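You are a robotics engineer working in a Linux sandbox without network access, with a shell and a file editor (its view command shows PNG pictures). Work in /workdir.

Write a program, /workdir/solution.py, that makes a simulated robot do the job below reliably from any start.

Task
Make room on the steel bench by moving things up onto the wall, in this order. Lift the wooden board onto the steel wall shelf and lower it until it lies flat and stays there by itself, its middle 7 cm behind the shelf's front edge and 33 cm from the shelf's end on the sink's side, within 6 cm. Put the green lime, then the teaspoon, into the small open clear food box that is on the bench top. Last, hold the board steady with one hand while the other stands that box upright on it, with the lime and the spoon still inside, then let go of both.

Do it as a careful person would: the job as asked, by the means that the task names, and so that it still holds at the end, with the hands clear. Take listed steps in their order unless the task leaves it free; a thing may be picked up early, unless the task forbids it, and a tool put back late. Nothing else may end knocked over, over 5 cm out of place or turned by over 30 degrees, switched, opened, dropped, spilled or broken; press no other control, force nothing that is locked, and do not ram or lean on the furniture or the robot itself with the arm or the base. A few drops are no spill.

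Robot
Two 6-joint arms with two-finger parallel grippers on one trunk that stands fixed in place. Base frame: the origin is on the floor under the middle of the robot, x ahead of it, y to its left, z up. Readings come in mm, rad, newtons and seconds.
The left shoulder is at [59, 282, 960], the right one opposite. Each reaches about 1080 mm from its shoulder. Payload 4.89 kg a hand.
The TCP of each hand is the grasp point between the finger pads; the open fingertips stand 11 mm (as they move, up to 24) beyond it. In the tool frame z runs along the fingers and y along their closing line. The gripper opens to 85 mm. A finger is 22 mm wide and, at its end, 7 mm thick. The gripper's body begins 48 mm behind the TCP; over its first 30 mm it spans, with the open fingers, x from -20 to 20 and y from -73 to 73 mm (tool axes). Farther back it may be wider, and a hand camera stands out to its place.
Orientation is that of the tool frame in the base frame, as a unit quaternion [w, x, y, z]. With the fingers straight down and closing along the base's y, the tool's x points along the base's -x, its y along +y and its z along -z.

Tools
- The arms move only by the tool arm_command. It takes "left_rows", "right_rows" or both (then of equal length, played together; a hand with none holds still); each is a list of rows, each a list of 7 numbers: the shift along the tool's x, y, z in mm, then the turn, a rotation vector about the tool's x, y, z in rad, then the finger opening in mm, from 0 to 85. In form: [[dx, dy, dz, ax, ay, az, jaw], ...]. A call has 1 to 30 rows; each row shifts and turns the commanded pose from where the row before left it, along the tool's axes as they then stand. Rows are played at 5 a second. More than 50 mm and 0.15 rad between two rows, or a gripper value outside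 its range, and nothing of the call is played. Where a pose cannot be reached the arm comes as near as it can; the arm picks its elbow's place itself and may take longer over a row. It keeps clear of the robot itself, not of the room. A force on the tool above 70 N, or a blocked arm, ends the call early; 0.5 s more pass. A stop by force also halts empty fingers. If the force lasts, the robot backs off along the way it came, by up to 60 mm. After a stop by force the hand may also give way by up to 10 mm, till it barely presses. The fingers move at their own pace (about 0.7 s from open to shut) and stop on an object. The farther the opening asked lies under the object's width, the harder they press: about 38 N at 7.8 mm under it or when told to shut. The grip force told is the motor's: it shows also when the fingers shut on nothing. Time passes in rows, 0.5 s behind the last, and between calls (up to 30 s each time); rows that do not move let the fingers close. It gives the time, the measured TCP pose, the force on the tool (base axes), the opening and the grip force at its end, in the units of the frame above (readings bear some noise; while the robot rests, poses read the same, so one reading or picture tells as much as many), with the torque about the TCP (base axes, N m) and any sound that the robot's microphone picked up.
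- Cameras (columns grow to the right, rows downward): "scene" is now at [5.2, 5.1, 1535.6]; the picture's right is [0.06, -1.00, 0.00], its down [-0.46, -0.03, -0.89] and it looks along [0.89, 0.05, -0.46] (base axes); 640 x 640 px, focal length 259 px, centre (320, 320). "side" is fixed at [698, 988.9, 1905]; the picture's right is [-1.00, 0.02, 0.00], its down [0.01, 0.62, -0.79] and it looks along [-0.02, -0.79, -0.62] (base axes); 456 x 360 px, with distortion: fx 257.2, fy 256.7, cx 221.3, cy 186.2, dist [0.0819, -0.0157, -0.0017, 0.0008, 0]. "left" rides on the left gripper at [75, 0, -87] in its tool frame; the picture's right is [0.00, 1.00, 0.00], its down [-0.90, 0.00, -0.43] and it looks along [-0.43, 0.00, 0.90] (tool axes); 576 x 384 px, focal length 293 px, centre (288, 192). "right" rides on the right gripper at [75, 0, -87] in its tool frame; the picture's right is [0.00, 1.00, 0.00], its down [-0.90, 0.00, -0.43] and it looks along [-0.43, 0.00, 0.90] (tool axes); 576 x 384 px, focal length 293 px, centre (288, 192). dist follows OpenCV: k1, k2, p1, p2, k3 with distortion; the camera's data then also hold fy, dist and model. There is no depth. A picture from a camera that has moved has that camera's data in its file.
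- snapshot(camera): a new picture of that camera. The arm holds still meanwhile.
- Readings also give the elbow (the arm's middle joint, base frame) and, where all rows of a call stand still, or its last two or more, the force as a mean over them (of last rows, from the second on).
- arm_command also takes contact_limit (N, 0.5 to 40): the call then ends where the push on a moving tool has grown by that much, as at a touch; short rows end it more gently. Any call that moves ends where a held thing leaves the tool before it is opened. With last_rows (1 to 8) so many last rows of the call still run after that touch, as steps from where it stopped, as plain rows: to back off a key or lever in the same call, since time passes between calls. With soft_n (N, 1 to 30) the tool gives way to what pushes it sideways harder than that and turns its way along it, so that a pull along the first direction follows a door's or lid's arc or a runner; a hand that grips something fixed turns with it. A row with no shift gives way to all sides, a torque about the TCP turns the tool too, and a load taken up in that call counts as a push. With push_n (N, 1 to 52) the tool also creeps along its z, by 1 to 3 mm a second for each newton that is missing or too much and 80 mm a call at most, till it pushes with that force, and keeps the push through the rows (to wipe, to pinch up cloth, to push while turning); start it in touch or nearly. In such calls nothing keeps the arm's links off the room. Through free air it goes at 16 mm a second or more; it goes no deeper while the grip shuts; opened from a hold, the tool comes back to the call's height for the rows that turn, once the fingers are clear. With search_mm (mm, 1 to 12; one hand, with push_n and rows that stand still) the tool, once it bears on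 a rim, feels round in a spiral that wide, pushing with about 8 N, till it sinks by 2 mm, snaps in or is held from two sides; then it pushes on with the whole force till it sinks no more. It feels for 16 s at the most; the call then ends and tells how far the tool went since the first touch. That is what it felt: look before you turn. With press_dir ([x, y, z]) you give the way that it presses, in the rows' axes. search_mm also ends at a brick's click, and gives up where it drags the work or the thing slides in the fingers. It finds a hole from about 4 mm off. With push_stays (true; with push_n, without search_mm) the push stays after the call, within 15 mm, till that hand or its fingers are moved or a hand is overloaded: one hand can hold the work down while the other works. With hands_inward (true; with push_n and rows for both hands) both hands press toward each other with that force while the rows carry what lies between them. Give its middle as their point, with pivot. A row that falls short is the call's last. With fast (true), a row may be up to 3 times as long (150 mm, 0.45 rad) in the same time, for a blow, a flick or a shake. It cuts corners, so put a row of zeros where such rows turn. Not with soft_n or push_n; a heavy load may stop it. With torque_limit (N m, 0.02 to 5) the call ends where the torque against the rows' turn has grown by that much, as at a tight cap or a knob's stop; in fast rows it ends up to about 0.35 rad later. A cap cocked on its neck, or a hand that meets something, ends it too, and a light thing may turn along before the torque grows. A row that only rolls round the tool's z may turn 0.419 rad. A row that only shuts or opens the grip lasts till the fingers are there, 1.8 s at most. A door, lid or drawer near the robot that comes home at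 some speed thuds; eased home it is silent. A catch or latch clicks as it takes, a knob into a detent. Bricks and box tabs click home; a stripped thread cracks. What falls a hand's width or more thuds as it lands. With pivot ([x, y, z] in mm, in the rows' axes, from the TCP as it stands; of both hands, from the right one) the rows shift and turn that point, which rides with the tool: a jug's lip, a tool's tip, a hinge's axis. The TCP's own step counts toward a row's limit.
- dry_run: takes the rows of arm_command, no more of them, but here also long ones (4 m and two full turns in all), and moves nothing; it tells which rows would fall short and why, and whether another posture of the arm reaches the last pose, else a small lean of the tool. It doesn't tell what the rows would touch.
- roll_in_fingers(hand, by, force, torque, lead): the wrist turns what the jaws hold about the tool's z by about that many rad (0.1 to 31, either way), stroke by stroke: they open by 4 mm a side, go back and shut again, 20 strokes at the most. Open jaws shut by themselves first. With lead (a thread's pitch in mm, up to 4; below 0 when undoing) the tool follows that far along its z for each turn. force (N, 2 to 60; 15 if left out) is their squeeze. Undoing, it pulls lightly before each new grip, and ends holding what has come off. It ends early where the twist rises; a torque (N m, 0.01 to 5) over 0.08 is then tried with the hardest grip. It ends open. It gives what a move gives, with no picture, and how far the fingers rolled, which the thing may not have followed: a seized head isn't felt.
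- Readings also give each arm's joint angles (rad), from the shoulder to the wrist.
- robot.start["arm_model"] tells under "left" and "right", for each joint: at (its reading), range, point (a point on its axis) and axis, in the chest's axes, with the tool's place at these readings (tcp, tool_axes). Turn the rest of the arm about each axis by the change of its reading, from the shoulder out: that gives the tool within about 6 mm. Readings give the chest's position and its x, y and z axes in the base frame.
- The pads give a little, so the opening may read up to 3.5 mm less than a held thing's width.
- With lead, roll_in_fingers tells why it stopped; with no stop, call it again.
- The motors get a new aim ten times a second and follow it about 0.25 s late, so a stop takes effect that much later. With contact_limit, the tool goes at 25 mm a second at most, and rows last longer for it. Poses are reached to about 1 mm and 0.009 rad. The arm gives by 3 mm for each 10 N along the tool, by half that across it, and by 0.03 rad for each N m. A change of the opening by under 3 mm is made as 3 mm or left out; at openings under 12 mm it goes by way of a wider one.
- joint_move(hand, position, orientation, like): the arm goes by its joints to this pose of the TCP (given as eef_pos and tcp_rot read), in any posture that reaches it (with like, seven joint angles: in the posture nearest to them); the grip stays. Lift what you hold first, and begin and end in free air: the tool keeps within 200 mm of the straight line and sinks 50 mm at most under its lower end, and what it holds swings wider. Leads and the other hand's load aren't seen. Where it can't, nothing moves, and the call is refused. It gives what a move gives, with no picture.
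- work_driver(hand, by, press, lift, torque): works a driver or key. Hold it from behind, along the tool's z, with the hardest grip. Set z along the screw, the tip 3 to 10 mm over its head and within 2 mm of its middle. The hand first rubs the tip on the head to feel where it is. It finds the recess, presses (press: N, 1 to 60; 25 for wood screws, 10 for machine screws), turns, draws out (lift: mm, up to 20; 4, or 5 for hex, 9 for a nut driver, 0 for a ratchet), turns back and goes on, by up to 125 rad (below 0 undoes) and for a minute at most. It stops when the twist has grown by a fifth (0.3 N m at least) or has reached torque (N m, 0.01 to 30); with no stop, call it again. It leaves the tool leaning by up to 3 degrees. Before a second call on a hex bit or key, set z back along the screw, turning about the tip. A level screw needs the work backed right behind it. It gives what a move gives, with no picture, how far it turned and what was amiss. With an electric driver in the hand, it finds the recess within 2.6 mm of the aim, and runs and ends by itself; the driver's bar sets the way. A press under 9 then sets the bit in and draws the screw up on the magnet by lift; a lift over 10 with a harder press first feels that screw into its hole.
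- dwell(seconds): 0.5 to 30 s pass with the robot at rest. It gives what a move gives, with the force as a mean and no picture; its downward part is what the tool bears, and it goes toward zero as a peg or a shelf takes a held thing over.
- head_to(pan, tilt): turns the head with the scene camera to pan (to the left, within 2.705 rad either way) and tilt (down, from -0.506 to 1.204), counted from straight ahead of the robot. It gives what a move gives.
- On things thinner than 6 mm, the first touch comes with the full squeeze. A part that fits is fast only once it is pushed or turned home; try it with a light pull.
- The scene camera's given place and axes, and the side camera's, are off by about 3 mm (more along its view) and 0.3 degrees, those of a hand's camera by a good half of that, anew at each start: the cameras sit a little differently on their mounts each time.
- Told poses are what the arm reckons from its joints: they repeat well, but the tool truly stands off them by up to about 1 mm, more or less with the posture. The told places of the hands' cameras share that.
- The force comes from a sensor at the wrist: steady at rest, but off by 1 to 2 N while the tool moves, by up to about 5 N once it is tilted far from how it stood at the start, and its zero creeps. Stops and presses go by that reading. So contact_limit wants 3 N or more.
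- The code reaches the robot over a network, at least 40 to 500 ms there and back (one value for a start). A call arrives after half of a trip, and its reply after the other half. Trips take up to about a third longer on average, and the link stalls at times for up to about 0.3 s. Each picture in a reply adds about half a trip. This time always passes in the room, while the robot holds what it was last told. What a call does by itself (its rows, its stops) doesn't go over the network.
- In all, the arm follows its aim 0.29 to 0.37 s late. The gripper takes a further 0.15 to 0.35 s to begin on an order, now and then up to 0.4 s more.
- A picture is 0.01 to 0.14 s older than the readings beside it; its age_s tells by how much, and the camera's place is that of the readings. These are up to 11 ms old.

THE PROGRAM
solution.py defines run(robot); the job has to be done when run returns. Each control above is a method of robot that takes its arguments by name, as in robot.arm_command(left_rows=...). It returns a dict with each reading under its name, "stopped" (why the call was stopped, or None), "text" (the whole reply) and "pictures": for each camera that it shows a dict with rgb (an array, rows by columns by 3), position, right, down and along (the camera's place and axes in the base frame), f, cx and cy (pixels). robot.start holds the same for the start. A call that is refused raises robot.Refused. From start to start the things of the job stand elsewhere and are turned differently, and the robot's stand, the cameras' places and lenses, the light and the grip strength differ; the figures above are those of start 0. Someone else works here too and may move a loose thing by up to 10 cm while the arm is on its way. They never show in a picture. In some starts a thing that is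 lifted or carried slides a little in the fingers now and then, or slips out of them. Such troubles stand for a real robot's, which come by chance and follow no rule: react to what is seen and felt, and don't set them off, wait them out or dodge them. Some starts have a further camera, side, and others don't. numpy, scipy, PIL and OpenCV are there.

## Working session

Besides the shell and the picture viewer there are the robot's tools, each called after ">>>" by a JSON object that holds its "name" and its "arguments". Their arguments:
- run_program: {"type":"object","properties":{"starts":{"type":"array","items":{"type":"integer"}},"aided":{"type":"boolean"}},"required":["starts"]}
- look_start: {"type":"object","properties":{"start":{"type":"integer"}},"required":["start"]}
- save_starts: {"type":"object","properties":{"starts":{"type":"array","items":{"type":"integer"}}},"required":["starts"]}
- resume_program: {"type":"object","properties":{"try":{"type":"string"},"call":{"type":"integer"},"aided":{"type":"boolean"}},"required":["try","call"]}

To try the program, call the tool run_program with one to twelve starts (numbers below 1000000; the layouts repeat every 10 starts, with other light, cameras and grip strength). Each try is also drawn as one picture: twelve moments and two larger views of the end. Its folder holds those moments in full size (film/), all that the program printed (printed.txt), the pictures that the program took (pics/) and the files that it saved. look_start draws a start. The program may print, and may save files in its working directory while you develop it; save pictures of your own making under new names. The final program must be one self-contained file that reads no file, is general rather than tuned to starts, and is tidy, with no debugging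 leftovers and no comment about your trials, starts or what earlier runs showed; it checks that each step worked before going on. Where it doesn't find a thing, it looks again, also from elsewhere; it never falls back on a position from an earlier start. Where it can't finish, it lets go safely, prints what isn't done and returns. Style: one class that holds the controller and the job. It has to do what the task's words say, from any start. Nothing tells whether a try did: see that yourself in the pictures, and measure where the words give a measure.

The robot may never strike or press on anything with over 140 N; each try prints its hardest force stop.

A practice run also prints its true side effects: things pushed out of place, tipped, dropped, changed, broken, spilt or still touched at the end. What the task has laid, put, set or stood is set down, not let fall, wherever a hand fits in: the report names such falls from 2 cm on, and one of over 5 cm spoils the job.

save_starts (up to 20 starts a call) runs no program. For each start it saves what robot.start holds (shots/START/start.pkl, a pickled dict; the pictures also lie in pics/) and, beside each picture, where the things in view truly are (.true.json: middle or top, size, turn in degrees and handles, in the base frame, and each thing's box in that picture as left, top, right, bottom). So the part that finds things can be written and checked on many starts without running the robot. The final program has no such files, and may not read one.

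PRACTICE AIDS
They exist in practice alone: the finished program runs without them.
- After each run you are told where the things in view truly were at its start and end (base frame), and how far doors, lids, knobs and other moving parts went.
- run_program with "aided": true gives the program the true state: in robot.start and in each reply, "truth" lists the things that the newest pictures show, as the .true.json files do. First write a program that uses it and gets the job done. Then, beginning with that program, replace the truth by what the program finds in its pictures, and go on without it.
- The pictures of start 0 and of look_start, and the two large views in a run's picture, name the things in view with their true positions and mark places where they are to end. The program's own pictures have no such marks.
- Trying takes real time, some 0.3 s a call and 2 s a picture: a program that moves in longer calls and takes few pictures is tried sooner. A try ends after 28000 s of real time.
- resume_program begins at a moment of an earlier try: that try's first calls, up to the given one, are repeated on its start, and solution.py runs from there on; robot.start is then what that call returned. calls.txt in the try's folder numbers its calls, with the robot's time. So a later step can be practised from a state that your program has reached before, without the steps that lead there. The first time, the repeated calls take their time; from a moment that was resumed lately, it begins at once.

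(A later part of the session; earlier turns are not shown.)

View /tmp/ends.png

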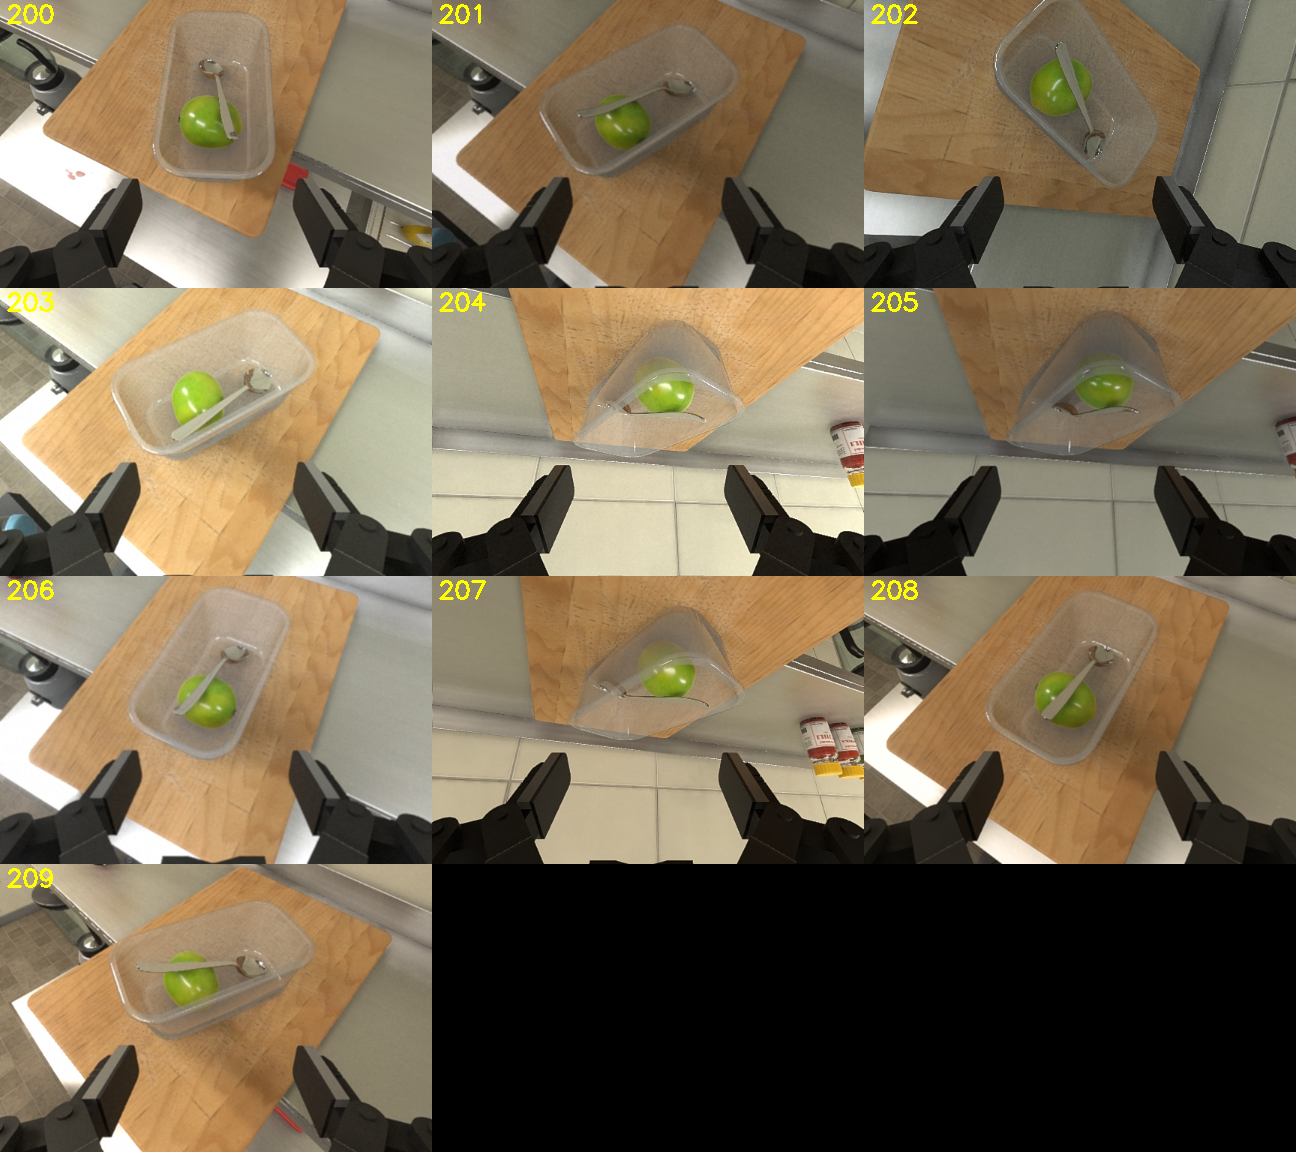

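>>> {"name": "run_program", "arguments": {"starts": [310,311,312,313,314,315,316,317,318,319], "aided": false}}

```text
start 310: the program ran to its end; ended at 1016 s after 310 calls; force stops 0; side effects: none; picture: runs/025_start310/film.png
truly, at the start (base frame, mm): wooden board middle [660.0, -167.0, 911.0], turned 180.0 degrees; wall shelf top top [996.0, 20.0, 1410.0], turned -90.0 degrees; lime middle [663.0, -390.0, 923.0], turned -137.0 degrees; food box middle [675.0, 69.0, 930.0], turned -30.0 degrees; teaspoon middle [651.0, 523.0, 907.0], turned -11.0 degrees; board top [660.0, -167.0, 922.0], turned 180.0 degrees; blender speed dial middle [805.0, 470.0, 985.0], turned to 0.0 degrees (shut 0.0, open 120.0); blender lid middle [898.0, 470.0, 1262.0], turned -90.0 degrees; blender jug middle [898.0, 445.0, 1153.0], turned -90.0 degrees
truly, at the end (base frame, mm): wooden board middle [911.0, -137.0, 1421.0], turned -174.0 degrees; wall shelf top top [996.0, 20.0, 1410.0], turned -90.0 degrees; lime middle [881.0, -189.0, 1459.0], turned -101.0 degrees; food box middle [859.0, -182.0, 1462.0], turned -17.0 degrees; teaspoon middle [853.0, -174.0, 1468.0], turned 178.0 degrees; board top [911.0, -137.0, 1432.0], turned -174.0 degrees
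truly, parts that move: blender speed dial turns from 0 (shut) to 120 (open) degrees: 0 at the start, 0 to 0 on the way, 0 at the end; blender drive turns from 0 (shut) to 180 (open) degrees: -0 at the start, -0 to -0 on the way, -0 at the end
Mishap: the fingers didn't get round the box.
Done.

start 311: the program ran to its end; ended at 715 s after 229 calls; force stops 0; side effects: none; picture: runs/025_start311/film.png
truly, at the start (base frame, mm): wooden board middle [410.0, -117.0, 911.0], turned 180.0 degrees; wall shelf top top [746.0, 70.0, 1410.0], turned -90.0 degrees; lime middle [407.0, -376.0, 923.0], turned -113.0 degrees; food box middle [470.0, 118.0, 930.0], turned 136.0 degrees; teaspoon middle [421.0, 521.0, 907.0], turned -24.0 degrees; board top [410.0, -117.0, 922.0], turned 180.0 degrees; blender lid middle [648.0, 520.0, 1262.0], turned -90.0 degrees; blender jug middle [648.0, 495.0, 1153.0], turned -90.0 degrees; chilli jar middle [698.0, 260.0, 1460.0], turned -69.0 degrees; paprika jar middle [698.0, 330.0, 1460.0], turned -76.0 degrees; pestle middle [675.0, 174.0, 994.0], turned -94.0 degrees; oregano jar middle [698.0, 400.0, 1460.0], turned -83.0 degrees; blender drive middle [648.0, 520.0, 1046.0], turned to -0.0 degrees (shut 0.0, open 180.0); lid middle [698.0, 260.0, 1504.0], turned -69.0 degrees; lid middle [698.0, 330.0, 1504.0], turned -76.0 degrees; blender speed dial middle [555.0, 520.0, 985.0], turned to 0.0 degrees (shut 0.0, open 120.0)
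truly, at the end (base frame, mm): wooden board middle [669.0, -100.0, 1421.0], turned -180.0 degrees; wall shelf top top [746.0, 70.0, 1410.0], turned -90.0 degrees; lime middle [609.0, -105.0, 1459.0], turned -105.0 degrees; food box middle [633.0, -114.0, 1462.0], turned 158.0 degrees; teaspoon middle [635.0, -113.0, 1471.0], turned -21.0 degrees; board top [669.0, -100.0, 1432.0], turned -180.0 degrees; blender lid middle [648.0, 520.0, 1262.0], turned -90.0 degrees; blender jug middle [648.0, 495.0, 1153.0], turned -90.0 degrees; blender speed dial middle [555.0, 520.0, 985.0], turned to 0.0 degrees (shut 0.0, open 120.0); blender middle [648.0, 520.0, 975.0], turned -90.0 degrees; cumin jar middle [698.0, 470.0, 1460.0], turned -90.0 degrees; oregano jar middle [698.0, 400.0, 1460.0], turned -83.0 degrees; lid middle [698.0, 470.0, 1504.0], turned -90.0 degrees; paprika jar middle [698.0, 330.0, 1460.0], turned -76.0 degrees; lid middle [698.0, 400.0, 1504.0], turned -83.0 degrees
truly, parts that move: blender drive turns from 0 (shut) to 180 (open) degrees: -0 at the start, -0 to -0 on the way, -0 at the end; blender speed dial turns from 0 (shut) to 120 (open) degrees: 0 at the start, 0 to 0 on the way, 0 at the end
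Done.

start 312: the program ran to its end; ended at 994 s after 297 calls; force stops 0; side effects: none; picture: runs/025_start312/film.png
truly, at the start (base frame, mm): wooden board middle [360.0, -117.0, 911.0], turned 180.0 degrees; wall shelf top top [696.0, 70.0, 1410.0], turned -90.0 degrees; lime middle [547.0, -421.0, 923.0], turned -88.0 degrees; food box middle [332.0, 157.0, 930.0], turned 75.0 degrees; teaspoon middle [406.0, 460.0, 907.0], turned -75.0 degrees; board top [360.0, -117.0, 922.0], turned 180.0 degrees; blender lid middle [598.0, 520.0, 1262.0], turned -90.0 degrees; blender jug middle [598.0, 495.0, 1153.0], turned -90.0 degrees; chilli jar middle [648.0, 260.0, 1460.0], turned -69.0 degrees; paprika jar middle [648.0, 330.0, 1460.0], turned -76.0 degrees; pestle middle [625.0, 174.0, 994.0], turned -94.0 degrees; blender speed dial middle [505.0, 520.0, 985.0], turned to 0.0 degrees (shut 0.0, open 120.0); oregano jar middle [648.0, 400.0, 1460.0], turned -83.0 degrees; blender drive middle [598.0, 520.0, 1046.0], turned to -0.0 degrees (shut 0.0, open 180.0); lid middle [648.0, 260.0, 1504.0], turned -69.0 degrees; lid middle [648.0, 330.0, 1504.0], turned -76.0 degrees
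truly, at the end (base frame, mm): wooden board middle [622.0, -94.0, 1421.0], turned -179.0 degrees; wall shelf top top [696.0, 70.0, 1410.0], turned -90.0 degrees; lime middle [560.0, -107.0, 1459.0], turned 74.0 degrees; food box middle [583.0, -108.0, 1462.0], turned -180.0 degrees; teaspoon middle [589.0, -114.0, 1470.0], turned -4.0 degrees; board top [622.0, -94.0, 1432.0], turned -179.0 degrees; blender lid middle [598.0, 520.0, 1262.0], turned -90.0 degrees; blender jug middle [598.0, 495.0, 1153.0], turned -90.0 degrees; blender speed dial middle [505.0, 520.0, 985.0], turned to 0.0 degrees (shut 0.0, open 120.0); cumin jar middle [648.0, 470.0, 1460.0], turned -90.0 degrees; blender middle [598.0, 520.0, 975.0], turned -90.0 degrees; oregano jar middle [648.0, 400.0, 1460.0], turned -83.0 degrees; lid middle [648.0, 470.0, 1504.0], turned -90.0 degrees; paprika jar middle [648.0, 330.0, 1460.0], turned -76.0 degrees; lid middle [648.0, 400.0, 1504.0], turned -83.0 degrees; lid middle [648.0, 330.0, 1504.0], turned -76.0 degrees
truly, parts that move: blender speed dial turns from 0 (shut) to 120 (open) degrees: 0 at the start, 0 to 0 on the way, 0 at the end; blender drive turns from 0 (shut) to 180 (open) degrees: -0 at the start, -0 to -0 on the way, -0 at the end
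Done.

start 313: the program ran to its end; ended at 1235 s after 409 calls; force stops 0; side effects: none; picture: runs/025_start313/film.png
truly, at the start (base frame, mm): wooden board middle [410.0, -67.0, 911.0], turned 180.0 degrees; wall shelf top top [746.0, 120.0, 1410.0], turned -90.0 degrees; lime middle [386.0, -347.0, 923.0], turned -73.0 degrees; food box middle [339.0, 427.0, 930.0], turned -80.0 degrees; teaspoon middle [508.0, 358.0, 907.0], turned 81.0 degrees; board top [410.0, -67.0, 922.0], turned 180.0 degrees; chilli jar middle [698.0, 310.0, 1460.0], turned -69.0 degrees; pestle middle [675.0, 224.0, 994.0], turned -94.0 degrees; paprika jar middle [698.0, 380.0, 1460.0], turned -76.0 degrees; blender lid middle [648.0, 570.0, 1262.0], turned -90.0 degrees; blender jug middle [648.0, 545.0, 1153.0], turned -90.0 degrees; lid middle [698.0, 310.0, 1504.0], turned -69.0 degrees; oregano jar middle [698.0, 450.0, 1460.0], turned -83.0 degrees; mortar middle [672.0, 190.0, 945.0], turned -120.0 degrees; lid middle [698.0, 380.0, 1504.0], turned -76.0 degrees; blender drive middle [648.0, 570.0, 1046.0], turned to -0.0 degrees (shut 0.0, open 180.0)
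truly, at the end (base frame, mm): wooden board middle [669.0, -42.0, 1421.0], turned -179.0 degrees; wall shelf top top [746.0, 120.0, 1410.0], turned -90.0 degrees; lime middle [609.0, -69.0, 1459.0], turned 76.0 degrees; food box middle [631.0, -62.0, 1462.0], turned 1.0 degrees; teaspoon middle [639.0, -65.0, 1472.0], turned 2.0 degrees; board top [669.0, -42.0, 1432.0], turned -179.0 degrees; blender lid middle [648.0, 570.0, 1262.0], turned -90.0 degrees; blender jug middle [648.0, 545.0, 1153.0], turned -90.0 degrees; blender speed dial middle [555.0, 570.0, 985.0], turned to 0.0 degrees (shut 0.0, open 120.0); blender middle [648.0, 570.0, 975.0], turned -90.0 degrees; cumin jar middle [698.0, 520.0, 1460.0], turned -90.0 degrees; oregano jar middle [698.0, 450.0, 1460.0], turned -83.0 degrees; paprika jar middle [698.0, 380.0, 1460.0], turned -76.0 degrees; lid middle [698.0, 520.0, 1504.0], turned -90.0 degrees; lid middle [698.0, 450.0, 1504.0], turned -83.0 degrees
truly, parts that move: blender drive turns from 0 (shut) to 180 (open) degrees: -0 at the start, -0 to -0 on the way, -0 at the end; blender speed dial turns from 0 (shut) to 120 (open) degrees: 0 at the start, 0 to 0 on the way, 0 at the end
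Mishap: the box isn't to be seen.
Done.

start 314: the program ran to its end; ended at 898 s after 298 calls; force stops 0; side effects: none; picture: runs/025_start314/film.png
truly, at the start (base frame, mm): wooden board middle [410.0, -117.0, 911.0], turned 180.0 degrees; wall shelf top top [746.0, 70.0, 1410.0], turned -90.0 degrees; lime middle [560.0, -446.0, 923.0], turned -57.0 degrees; food box middle [557.0, 372.0, 930.0], turned -177.0 degrees; teaspoon middle [481.0, 157.0, 907.0], turned -129.0 degrees; board top [410.0, -117.0, 922.0], turned 180.0 degrees; blender lid middle [648.0, 520.0, 1262.0], turned -90.0 degrees; blender jug middle [648.0, 495.0, 1153.0], turned -90.0 degrees; chilli jar middle [698.0, 260.0, 1460.0], turned -69.0 degrees; paprika jar middle [698.0, 330.0, 1460.0], turned -76.0 degrees; pestle middle [675.0, 174.0, 994.0], turned -94.0 degrees; oregano jar middle [698.0, 400.0, 1460.0], turned -83.0 degrees; blender drive middle [648.0, 520.0, 1046.0], turned to -0.0 degrees (shut 0.0, open 180.0); lid middle [698.0, 260.0, 1504.0], turned -69.0 degrees; lid middle [698.0, 330.0, 1504.0], turned -76.0 degrees; blender speed dial middle [555.0, 520.0, 985.0], turned to 0.0 degrees (shut 0.0, open 120.0)
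truly, at the end (base frame, mm): wooden board middle [669.0, -100.0, 1421.0], turned 179.0 degrees; wall shelf top top [746.0, 70.0, 1410.0], turned -90.0 degrees; lime middle [613.0, -107.0, 1459.0], turned 50.0 degrees; food box middle [632.0, -113.0, 1462.0], turned 156.0 degrees; teaspoon middle [646.0, -107.0, 1468.0], turned -47.0 degrees; board top [669.0, -100.0, 1432.0], turned 179.0 degrees; blender lid middle [648.0, 520.0, 1262.0], turned -90.0 degrees; blender jug middle [648.0, 495.0, 1153.0], turned -90.0 degrees; blender speed dial middle [555.0, 520.0, 985.0], turned to 0.0 degrees (shut 0.0, open 120.0); blender middle [648.0, 520.0, 975.0], turned -90.0 degrees; cumin jar middle [698.0, 470.0, 1460.0], turned -90.0 degrees; oregano jar middle [698.0, 400.0, 1460.0], turned -83.0 degrees; lid middle [698.0, 470.0, 1504.0], turned -90.0 degrees; paprika jar middle [698.0, 330.0, 1460.0], turned -76.0 degrees; lid middle [698.0, 400.0, 1504.0], turned -83.0 degrees
truly, parts that move: blender drive turns from 0 (shut) to 180 (open) degrees: -0 at the start, -0 to -0 on the way, -0 at the end; blender speed dial turns from 0 (shut) to 120 (open) degrees: 0 at the start, 0 to 0 on the way, 0 at the end
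Mishap: the box was not carried all the way.
Done.

start 315: the program ran to its end; ended at 870 s after 258 calls; force stops 0; side effects: none; picture: runs/025_start315/film.png
truly, at the start (base frame, mm): wooden board middle [410.0, -117.0, 911.0], turned 180.0 degrees; wall shelf top top [746.0, 70.0, 1410.0], turned -90.0 degrees; lime middle [331.0, -505.0, 923.0], turned 79.0 degrees; food box middle [464.0, 240.0, 930.0], turned 16.0 degrees; teaspoon middle [646.0, 355.0, 907.0], turned 35.0 degrees; board top [410.0, -117.0, 922.0], turned 180.0 degrees; blender lid middle [648.0, 520.0, 1262.0], turned -90.0 degrees; blender jug middle [648.0, 495.0, 1153.0], turned -90.0 degrees; chilli jar middle [698.0, 260.0, 1460.0], turned -69.0 degrees; paprika jar middle [698.0, 330.0, 1460.0], turned -76.0 degrees; pestle middle [675.0, 174.0, 994.0], turned -94.0 degrees; oregano jar middle [698.0, 400.0, 1460.0], turned -83.0 degrees; blender drive middle [648.0, 520.0, 1046.0], turned to -0.0 degrees (shut 0.0, open 180.0); lid middle [698.0, 260.0, 1504.0], turned -69.0 degrees; lid middle [698.0, 330.0, 1504.0], turned -76.0 degrees; blender speed dial middle [555.0, 520.0, 985.0], turned to 0.0 degrees (shut 0.0, open 120.0)
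truly, at the end (base frame, mm): wooden board middle [674.0, -100.0, 1421.0], turned -179.0 degrees; wall shelf top top [746.0, 70.0, 1410.0], turned -90.0 degrees; lime middle [615.0, -101.0, 1459.0], turned -136.0 degrees; food box middle [639.0, -115.0, 1462.0], turned -26.0 degrees; teaspoon middle [639.0, -118.0, 1470.0], turned -26.0 degrees; board top [674.0, -100.0, 1432.0], turned -179.0 degrees; blender lid middle [648.0, 520.0, 1262.0], turned -90.0 degrees; blender jug middle [648.0, 495.0, 1153.0], turned -90.0 degrees; blender speed dial middle [555.0, 520.0, 985.0], turned to 0.0 degrees (shut 0.0, open 120.0); blender middle [648.0, 520.0, 975.0], turned -90.0 degrees; cumin jar middle [698.0, 470.0, 1460.0], turned -90.0 degrees; oregano jar middle [698.0, 400.0, 1460.0], turned -83.0 degrees; lid middle [698.0, 470.0, 1504.0], turned -90.0 degrees; paprika jar middle [698.0, 330.0, 1460.0], turned -76.0 degrees; lid middle [698.0, 400.0, 1504.0], turned -83.0 degrees
truly, parts that move: blender drive turns from 0 (shut) to 180 (open) degrees: -0 at the start, -0 to -0 on the way, -0 at the end; blender speed dial turns from 0 (shut) to 120 (open) degrees: 0 at the start, 0 to 0 on the way, 0 at the end
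Done.

start 316: the program ran to its end; ended at 892 s after 280 calls; force stops 0; side effects: none; picture: runs/025_start316/film.png
truly, at the start (base frame, mm): wooden board middle [510.0, -117.0, 911.0], turned 180.0 degrees; wall shelf top top [846.0, 70.0, 1410.0], turned -90.0 degrees; lime middle [498.0, -439.0, 923.0], turned 140.0 degrees; food box middle [475.0, 281.0, 930.0], turned 64.0 degrees; teaspoon middle [515.0, 486.0, 907.0], turned 11.0 degrees; board top [510.0, -117.0, 922.0], turned 180.0 degrees; blender lid middle [748.0, 520.0, 1262.0], turned -90.0 degrees; blender jug middle [748.0, 495.0, 1153.0], turned -90.0 degrees; chilli jar middle [798.0, 260.0, 1460.0], turned -69.0 degrees; paprika jar middle [798.0, 330.0, 1460.0], turned -76.0 degrees; blender speed dial middle [655.0, 520.0, 985.0], turned to 0.0 degrees (shut 0.0, open 120.0); pestle middle [775.0, 174.0, 994.0], turned -94.0 degrees; oregano jar middle [798.0, 400.0, 1460.0], turned -83.0 degrees; lid middle [798.0, 260.0, 1504.0], turned -69.0 degrees; lid middle [798.0, 330.0, 1504.0], turned -76.0 degrees; cumin jar middle [798.0, 470.0, 1460.0], turned -90.0 degrees
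truly, at the end (base frame, mm): wooden board middle [766.0, -92.0, 1421.0], turned -178.0 degrees; wall shelf top top [846.0, 70.0, 1410.0], turned -90.0 degrees; lime middle [705.0, -110.0, 1459.0], turned -93.0 degrees; food box middle [730.0, -108.0, 1462.0], turned -178.0 degrees; teaspoon middle [733.0, -109.0, 1470.0], turned 0.0 degrees; board top [766.0, -92.0, 1432.0], turned -178.0 degrees; blender lid middle [748.0, 520.0, 1262.0], turned -90.0 degrees; blender speed dial middle [655.0, 520.0, 985.0], turned to 0.0 degrees (shut 0.0, open 120.0); blender jug middle [748.0, 495.0, 1153.0], turned -90.0 degrees
truly, parts that move: blender speed dial turns from 0 (shut) to 120 (open) degrees: 0 at the start, 0 to 0 on the way, 0 at the end; blender drive turns from 0 (shut) to 180 (open) degrees: -0 at the start, -0 to -0 on the way, -0 at the end
Done.

start 317: the program ran to its end; ended at 847 s after 256 calls; force stops 0; side effects: none; picture: runs/025_start317/film.png
truly, at the start (base frame, mm): wooden board middle [410.0, -117.0, 911.0], turned 180.0 degrees; wall shelf top top [746.0, 70.0, 1410.0], turned -90.0 degrees; lime middle [566.0, -315.0, 923.0], turned -45.0 degrees; food box middle [476.0, 176.0, 930.0], turned 179.0 degrees; teaspoon middle [490.0, 471.0, 907.0], turned -135.0 degrees; board top [410.0, -117.0, 922.0], turned 180.0 degrees; blender lid middle [648.0, 520.0, 1262.0], turned -90.0 degrees; blender jug middle [648.0, 495.0, 1153.0], turned -90.0 degrees; chilli jar middle [698.0, 260.0, 1460.0], turned -69.0 degrees; paprika jar middle [698.0, 330.0, 1460.0], turned -76.0 degrees; pestle middle [675.0, 174.0, 994.0], turned -94.0 degrees; oregano jar middle [698.0, 400.0, 1460.0], turned -83.0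 degrees; blender drive middle [648.0, 520.0, 1046.0], turned to -0.0 degrees (shut 0.0, open 180.0); lid middle [698.0, 260.0, 1504.0], turned -69.0 degrees; lid middle [698.0, 330.0, 1504.0], turned -76.0 degrees; blender speed dial middle [555.0, 520.0, 985.0], turned to 0.0 degrees (shut 0.0, open 120.0)
truly, at the end (base frame, mm): wooden board middle [669.0, -107.0, 1421.0], turned 180.0 degrees; wall shelf top top [746.0, 70.0, 1410.0], turned -90.0 degrees; lime middle [611.0, -111.0, 1459.0], turned 51.0 degrees; food box middle [636.0, -121.0, 1462.0], turned 157.0 degrees; teaspoon middle [628.0, -140.0, 1464.0], turned -17.0 degrees; board top [669.0, -107.0, 1432.0], turned 180.0 degrees; blender lid middle [648.0, 520.0, 1262.0], turned -90.0 degrees; blender jug middle [648.0, 495.0, 1153.0], turned -90.0 degrees; blender speed dial middle [555.0, 520.0, 985.0], turned to 0.0 degrees (shut 0.0, open 120.0); blender middle [648.0, 520.0, 975.0], turned -90.0 degrees; cumin jar middle [698.0, 470.0, 1460.0], turned -90.0 degrees; oregano jar middle [698.0, 400.0, 1460.0], turned -83.0 degrees; lid middle [698.0, 470.0, 1504.0], turned -90.0 degrees; paprika jar middle [698.0, 330.0, 1460.0], turned -76.0 degrees; lid middle [698.0, 400.0, 1504.0], turned -83.0 degrees
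truly, parts that move: blender drive turns from 0 (shut) to 180 (open) degrees: -0 at the start, -0 to -0 on the way, -0 at the end; blender speed dial turns from 0 (shut) to 120 (open) degrees: 0 at the start, 0 to 0 on the way, 0 at the end
Done.

start 318: the program ran to its end; ended at 874 s after 242 calls; force stops 0; side effects: none; picture: runs/025_start318/film.png
truly, at the start (base frame, mm): wooden board middle [460.0, -117.0, 911.0], turned 180.0 degrees; wall shelf top top [796.0, 70.0, 1410.0], turned -90.0 degrees; lime middle [448.0, -447.0, 923.0], turned -2.0 degrees; food box middle [467.0, 367.0, 930.0], turned -146.0 degrees; teaspoon middle [693.0, 327.0, 907.0], turned 26.0 degrees; board top [460.0, -117.0, 922.0], turned 180.0 degrees; blender lid middle [698.0, 520.0, 1262.0], turned -90.0 degrees; blender jug middle [698.0, 495.0, 1153.0], turned -90.0 degrees; chilli jar middle [748.0, 260.0, 1460.0], turned -69.0 degrees; paprika jar middle [748.0, 330.0, 1460.0], turned -76.0 degrees; pestle middle [725.0, 174.0, 994.0], turned -94.0 degrees; oregano jar middle [748.0, 400.0, 1460.0], turned -83.0 degrees; blender drive middle [698.0, 520.0, 1046.0], turned to -0.0 degrees (shut 0.0, open 180.0); blender speed dial middle [605.0, 520.0, 985.0], turned to 0.0 degrees (shut 0.0, open 120.0); lid middle [748.0, 260.0, 1504.0], turned -69.0 degrees; lid middle [748.0, 330.0, 1504.0], turned -76.0 degrees
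truly, at the end (base frame, mm): wooden board middle [717.0, -94.0, 1421.0], turned -179.0 degrees; wall shelf top top [796.0, 70.0, 1410.0], turned -90.0 degrees; lime middle [665.0, -99.0, 1459.0], turned 77.0 degrees; food box middle [685.0, -109.0, 1462.0], turned 156.0 degrees; teaspoon middle [683.0, -114.0, 1471.0], turned -19.0 degrees; board top [717.0, -94.0, 1432.0], turned -179.0 degrees; blender lid middle [698.0, 520.0, 1262.0], turned -90.0 degrees; blender speed dial middle [605.0, 520.0, 985.0], turned to 0.0 degrees (shut 0.0, open 120.0); blender jug middle [698.0, 495.0, 1153.0], turned -90.0 degrees; blender middle [698.0, 520.0, 975.0], turned -90.0 degrees; cumin jar middle [748.0, 470.0, 1460.0], turned -90.0 degrees
truly, parts that move: blender drive turns from 0 (shut) to 180 (open) degrees: -0 at the start, -0 to -0 on the way, -0 at the end; blender speed dial turns from 0 (shut) to 120 (open) degrees: 0 at the start, 0 to 0 on the way, 0 at the end
Done.

start 319: the program ran to its end; ended at 797 s after 252 calls; force stops 0; side effects: none; picture: runs/025_start319/film.png
truly, at the start (base frame, mm): wooden board middle [610.0, -217.0, 911.0], turned 180.0 degrees; wall shelf top top [946.0, -30.0, 1410.0], turned -90.0 degrees; lime middle [856.0, -431.0, 923.0], turned 59.0 degrees; food box middle [626.0, 183.0, 930.0], turned 37.0 degrees; teaspoon middle [614.0, 433.0, 907.0], turned 53.0 degrees; board top [610.0, -217.0, 922.0], turned 180.0 degrees; blender lid middle [848.0, 420.0, 1262.0], turned -90.0 degrees; blender speed dial middle [755.0, 420.0, 985.0], turned to 0.0 degrees (shut 0.0, open 120.0); blender jug middle [848.0, 395.0, 1153.0], turned -90.0 degrees; blender drive middle [848.0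, 420.0, 1046.0], turned to -0.0 degrees (shut 0.0, open 180.0); blender middle [848.0, 420.0, 975.0], turned -90.0 degrees; oregano jar middle [898.0, 300.0, 1460.0], turned -83.0 degrees; paprika jar middle [898.0, 230.0, 1460.0], turned -76.0 degrees
truly, at the end (base frame, mm): wooden board middle [862.0, -195.0, 1421.0], turned -175.0 degrees; wall shelf top top [946.0, -30.0, 1410.0], turned -90.0 degrees; lime middle [820.0, -211.0, 1459.0], turned 83.0 degrees; food box middle [829.0, -215.0, 1462.0], turned -18.0 degrees; teaspoon middle [834.0, -215.0, 1475.0], turned -15.0 degrees; board top [862.0, -195.0, 1432.0], turned -175.0 degrees
truly, parts that move: blender speed dial turns from 0 (shut) to 120 (open) degrees: 0 at the start, 0 to 0 on the way, 0 at the end; blender drive turns from 0 (shut) to 180 (open) degrees: -0 at the start, -0 to -0 on the way, -0 at the end
Done.
```

```bash
cd /workdir; for s in 310 313 314; do echo == $s; ls runs/025_start$s/pics | grep -v json | tr '\n' ' '; echo; grep -v "arm_command$" runs/025_start$s/calls.txt | awk '{printf "%s:%s:%s ", $1,$2,substr($4,1,4)}'; echo; done | cut -c1-1800; cat runs/025_start314/pics/$(ls runs/025_start314/pics | grep json | tail -1) | head -c 600
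```

```text
== 310
000_left.png 000_right.png 000_scene.png 000_side.png 005_scene.png 019_right.png 022_right.png 027_left.png 029_left.png 032_left.png 035_left.png 037_left.png 040_left.png 042_left.png 048_right.png 054_left.png 058_right.png 061_right.png 065_right.png 070_right.png 078_left.png 082_left.png 090_left.png 105_right.png 107_scene.png 142_right.png 148_right.png 156_right.png 158_right.png 167_right.png 179_left.png 181_left.png 188_left.png 190_left.png 199_left.png 207_left.png 209_left.png 216_left.png 218_scene.png 225_right.png 233_right.png 235_right.png 246_right.png 248_right.png 260_right.png 262_right.png 274_right.png 276_right.png 285_right.png 289_right.png 296_left.png 298_left.png 305_left.png 307_scene.png 314_right.png 319_right.png 322_right.png 348_right.png 351_right.png 354_right.png 357_right.png 
3:9.3:head 4:9.5:snap 13:42.4:snap 15:45.8:snap 18:58.3:snap 20:61.9:snap 22:65.3:snap 24:71.1:snap 26:74.4:snap 28:78.0:snap 30:82.1:snap 34:96.9:snap 38:112.3:snap 41:124.2:snap 43:127.6:snap 46:145.6:snap 50:160.8:snap 56:187.3:snap 59:193.1:snap 65:214.9:snap 70:261.4:join 77:280.0:snap 78:281.5:head 79:281.7:snap 106:381.6:join 109:390.8:snap 114:408.7:snap 121:430.7:snap 123:434.1:snap 131:453.9:snap 142:489.1:snap 144:493.0:snap 150:511.3:snap 152:515.4:snap 160:552.4:snap 167:569.6:snap 169:573.8:snap 175:594.1:snap 176:596.1:head 177:596.2:snap 184:616.6:snap 191:635.3:snap 193:642.5:snap 203:678.0:snap 205:685.1:snap 216:720.6:snap 218:727.8:snap 229:764.8:snap 231:772.2:snap 239:797.7:snap 243:815.5:snap 249:836.4:snap 251:840.5:snap 258:860.5:snap 259:861.9:head 260:862.1:snap 267:882.5:snap 272:895.3:snap 275:901.4:snap 299:985.3:snap 302:990.9:snap 305:999.3:snap 308:1005.0:snap 
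== 313
000_left.png 000_right.png 000_scene.png 000_side.png 005_scene.png 022_right.png 024_right.png 030_left.png 032_left.png 035_left.png 038_left.png 040_left.png 043_left.png 047_left.png 049_left.png 052_left.png 056_right.png 059_right.png 063_right.png 070_right.png 077_left.png 081_left.png 088_left.png 103_right.png 105_scene.png 141_left.png 146_right.png 153_left.png 158_left.png 160_left.png 162_left.png 165_left.png 168_right.png 170_right.png 173_left.png 176_left.png 178_left.png 180_scene.png 182_left.png 184_left.png 187_right.png 192_right.png 195_left.png 197_left.png 200_left.png 203_scene.png 206_right.png 208_right.png 210_right.png 212_right.png 216_left.png 218_left.png 220_left.png 222_scene.png 224_left.png 226_left.png 229_left.png 234_right.png 237_left.png 239_left.png 241_left.png 243_left.png 245_left.png 248_left.png 251_right.png 253_right.png 256_left.png 258_left.png 260_left.png 262_scene.png 264_left.png 266_left.png 269_right.png 271_right.png 274_left.png 276_left.png 282_left.png 286_left.png 288_left.png 290_left.png 292_left.png 310_left.png 316_right.png 327_left.png 329_left.png 339_left.png 347_left.png 353_right.png 361_left.png 363_left.png 370_left.png 377_right.png 380_right.png 396_left.png 403_right.png 412_left.png 414_scene.png 421_right.png 423_right.png 444_right.png 447_right.png 453_left.png 459_right.png 
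3:9.3:head 4:9.5:snap 15:50.8:snap 17:54.8:snap 21:67.7:snap 23:71.4:snap 25:74.9:snap 27:80.2:snap 29:83.5:snap 31:87.0:snap 34:94.6:snap 36:98.1:snap 38:102.1:snap 41:112.6:snap 43:116.3:snap 46:134.7:snap 51:152.8:snap 56:176.3:snap 59:186.4:snap 65:205.9:snap 72:253.1:join 77:267.6:snap 78:269.2:head 79:269.4:snap 103:347.3:join 109:373.8:snap 114:393.3:snap 120:414.2:snap 124:426.5:snap 126:430.3:snap 128:434.8:snap 130:438.5:snap 133:445.7:snap 135:449.6:snap 138:460.2:snap 140:464.0:snap 142:467.5:snap 143:469.1:head 144:469.3:snap 146:476.1:snap 148:480.0:snap 151:487.4:snap 155:498.2:snap 158:509.6:snap 160:513.0:snap 163:519.0:snap 164:520.3:head 165:520.5:snap 168:530.7:snap 170:534.5:snap 172:538.5:snap 174:542.5:snap 177:552.7:snap 179:556.7:snap 181:560.2:snap 182:561.5:head 183:561.7:snap 185:568.4:snap 187:572.2:snap 190:581.5:snap 194:597.6:snap 197:609.8:snap 199:613.9:snap 201:618.5:snap 203:622.2:snap 205:626.2:snap 207:630.1:snap 210:636.5:snap 212:640.4:snap 215:650.8:snap 217:654.6:snap 219:658.1:snap 220:659.4:head 221:659.6:snap 223:665.4:snap 225:669.1:snap 228:675.9:snap 230:679.5:snap 233:689.4:snap 235:693.3:snap 240:706.5:snap 244:717.0:snap 246:720.7:snap 248:725.4:snap 250:729.0:snap 266:777.1:snap 272:798.3:snap 282:836.2:snap 284:839.5:snap 294:864.6:snap 301:881.1:snap 307:900.9:snap 314:922.4:snap 316:926.1:snap 323:948.9:snap 329:972.9:snap 332:978.2:snap 347:1027.4:snap 354:1049.6:snap 362:1077.4:snap 363:1079.1:head 364:1079.3:snap 371:1101.6:snap 373:1105.5:snap 393:1175.0:snap 396:1183.4:snap 401:1204.2:snap 407:1224.1:snap 
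== 314
000_left.png 000_right.png 000_scene.png 000_side.png 005_scene.png 024_right.png 027_right.png 033_left.png 035_left.png 038_left.png 041_left.png 043_left.png 046_left.png 051_left.png 054_left.png 056_left.png 060_right.png 064_right.png 068_right.png 074_right.png 082_left.png 086_left.png 093_left.png 106_right.png 108_scene.png 143_right.png 145_right.png 153_left.png 159_left.png 161_left.png 166_left.png 168_left.png 178_right.png 181_right.png 185_left.png 188_left.png 190_left.png 192_left.png 195_right.png 197_right.png 201_left.png 203_left.png 208_left.png 211_left.png 228_right.png 230_right.png 236_right.png 238_right.png 246_right.png 254_right.png 256_right.png 266_left.png 268_left.png 276_left.png 288_right.png 290_right.png 301_left.png 303_scene.png 311_right.png 313_right.png 334_left.png 339_right.png 341_right.png 344_right.png 
3:9.2:head 4:9.3:snap 17:54.0:snap 19:57.7:snap 23:70.5:snap 25:74.2:snap 27:77.4:snap 29:82.5:snap 31:85.8:snap 33:89.2:snap 37:100.5:snap 39:103.9:snap 41:107.7:snap 44:118.7:snap 47:127.4:snap 50:146.0:snap 54:161.1:snap 60:185.9:snap 63:195.1:snap 68:218.3:snap 73:258.2:join 78:271.2:snap 79:272.8:head 80:272.9:snap 106:363.8:join 107:365.2:join 110:374.9:snap 112:381.6:snap 119:404.8:snap 124:415.2:snap 126:419.2:snap 131:429.4:snap 133:433.0:snap 142:459.5:snap 144:466.2:snap 148:481.2:snap 150:484.9:snap 152:489.9:snap 154:493.7:snap 157:502.0:snap 159:505.8:snap 162:516.8:snap 164:520.6:snap 169:534.5:snap 171:538.1:snap 187:585.3:snap 189:589.3:snap 194:601.9:snap 196:605.1:snap 204:626.9:snap 211:643.5:snap 213:647.0:snap 222:673.4:snap 224:676.6:snap 232:695.1:snap 243:731.4:snap 245:735.1:snap 255:769.4:snap 256:771.2:head 257:771.2:snap 265:793.6:snap 267:797.2:snap 286:858.7:snap 291:877.2:snap 293:883.7:snap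 296:888.5:snap 
{"position": [533.7, -168.0, 1638.2], "right": [0.4818, -0.8763, 0.0024], "down": [-0.8117, -0.4473, -0.3757], "along": [0.3302, 0.179, -0.9268], "f": 292.9, "cx": 288.0, "cy": 192.0, "age_s": 0.023}
```

```bash
cd /workdir; cat > dev/tiles.py <<'E'
import sys,glob,cv2,numpy as np
run=sys.argv[1]; tiles=[]
for n in sys.argv[3:]:
    f=glob.glob(f'/workdir/runs/{run}/pics/{int(n):03d}_*.png')[0]
    im=cv2.resize(cv2.imread(f),(384,256)); cv2.putText(im,f.split('/')[-1][:-4],(6,20),0,0.6,(0,255,255),2); tiles.append(im)
while len(tiles)%4: tiles.append(np.zeros_like(tiles[0]))
cv2.imwrite(sys.argv[2],np.vstack([np.hstack(tiles[i:i+4]) for i in range(0,len(tiles),4)]))
E
python dev/tiles.py 025_start313 /tmp/t313.png 153 158 160 162 165 173 176 182 184 224 226 237 239 241 264 266 282 286 288 290
python dev/tiles.py 025_start310 /tmp/t310.png 207 209 225 233 235 246 248 260 262 274 276 285 289 296 314 319
python dev/tiles.py 025_start314 /tmp/t314.png 153 159 161 166 168 178 185 188 190 192 201 203
```

```text
(no output)
```

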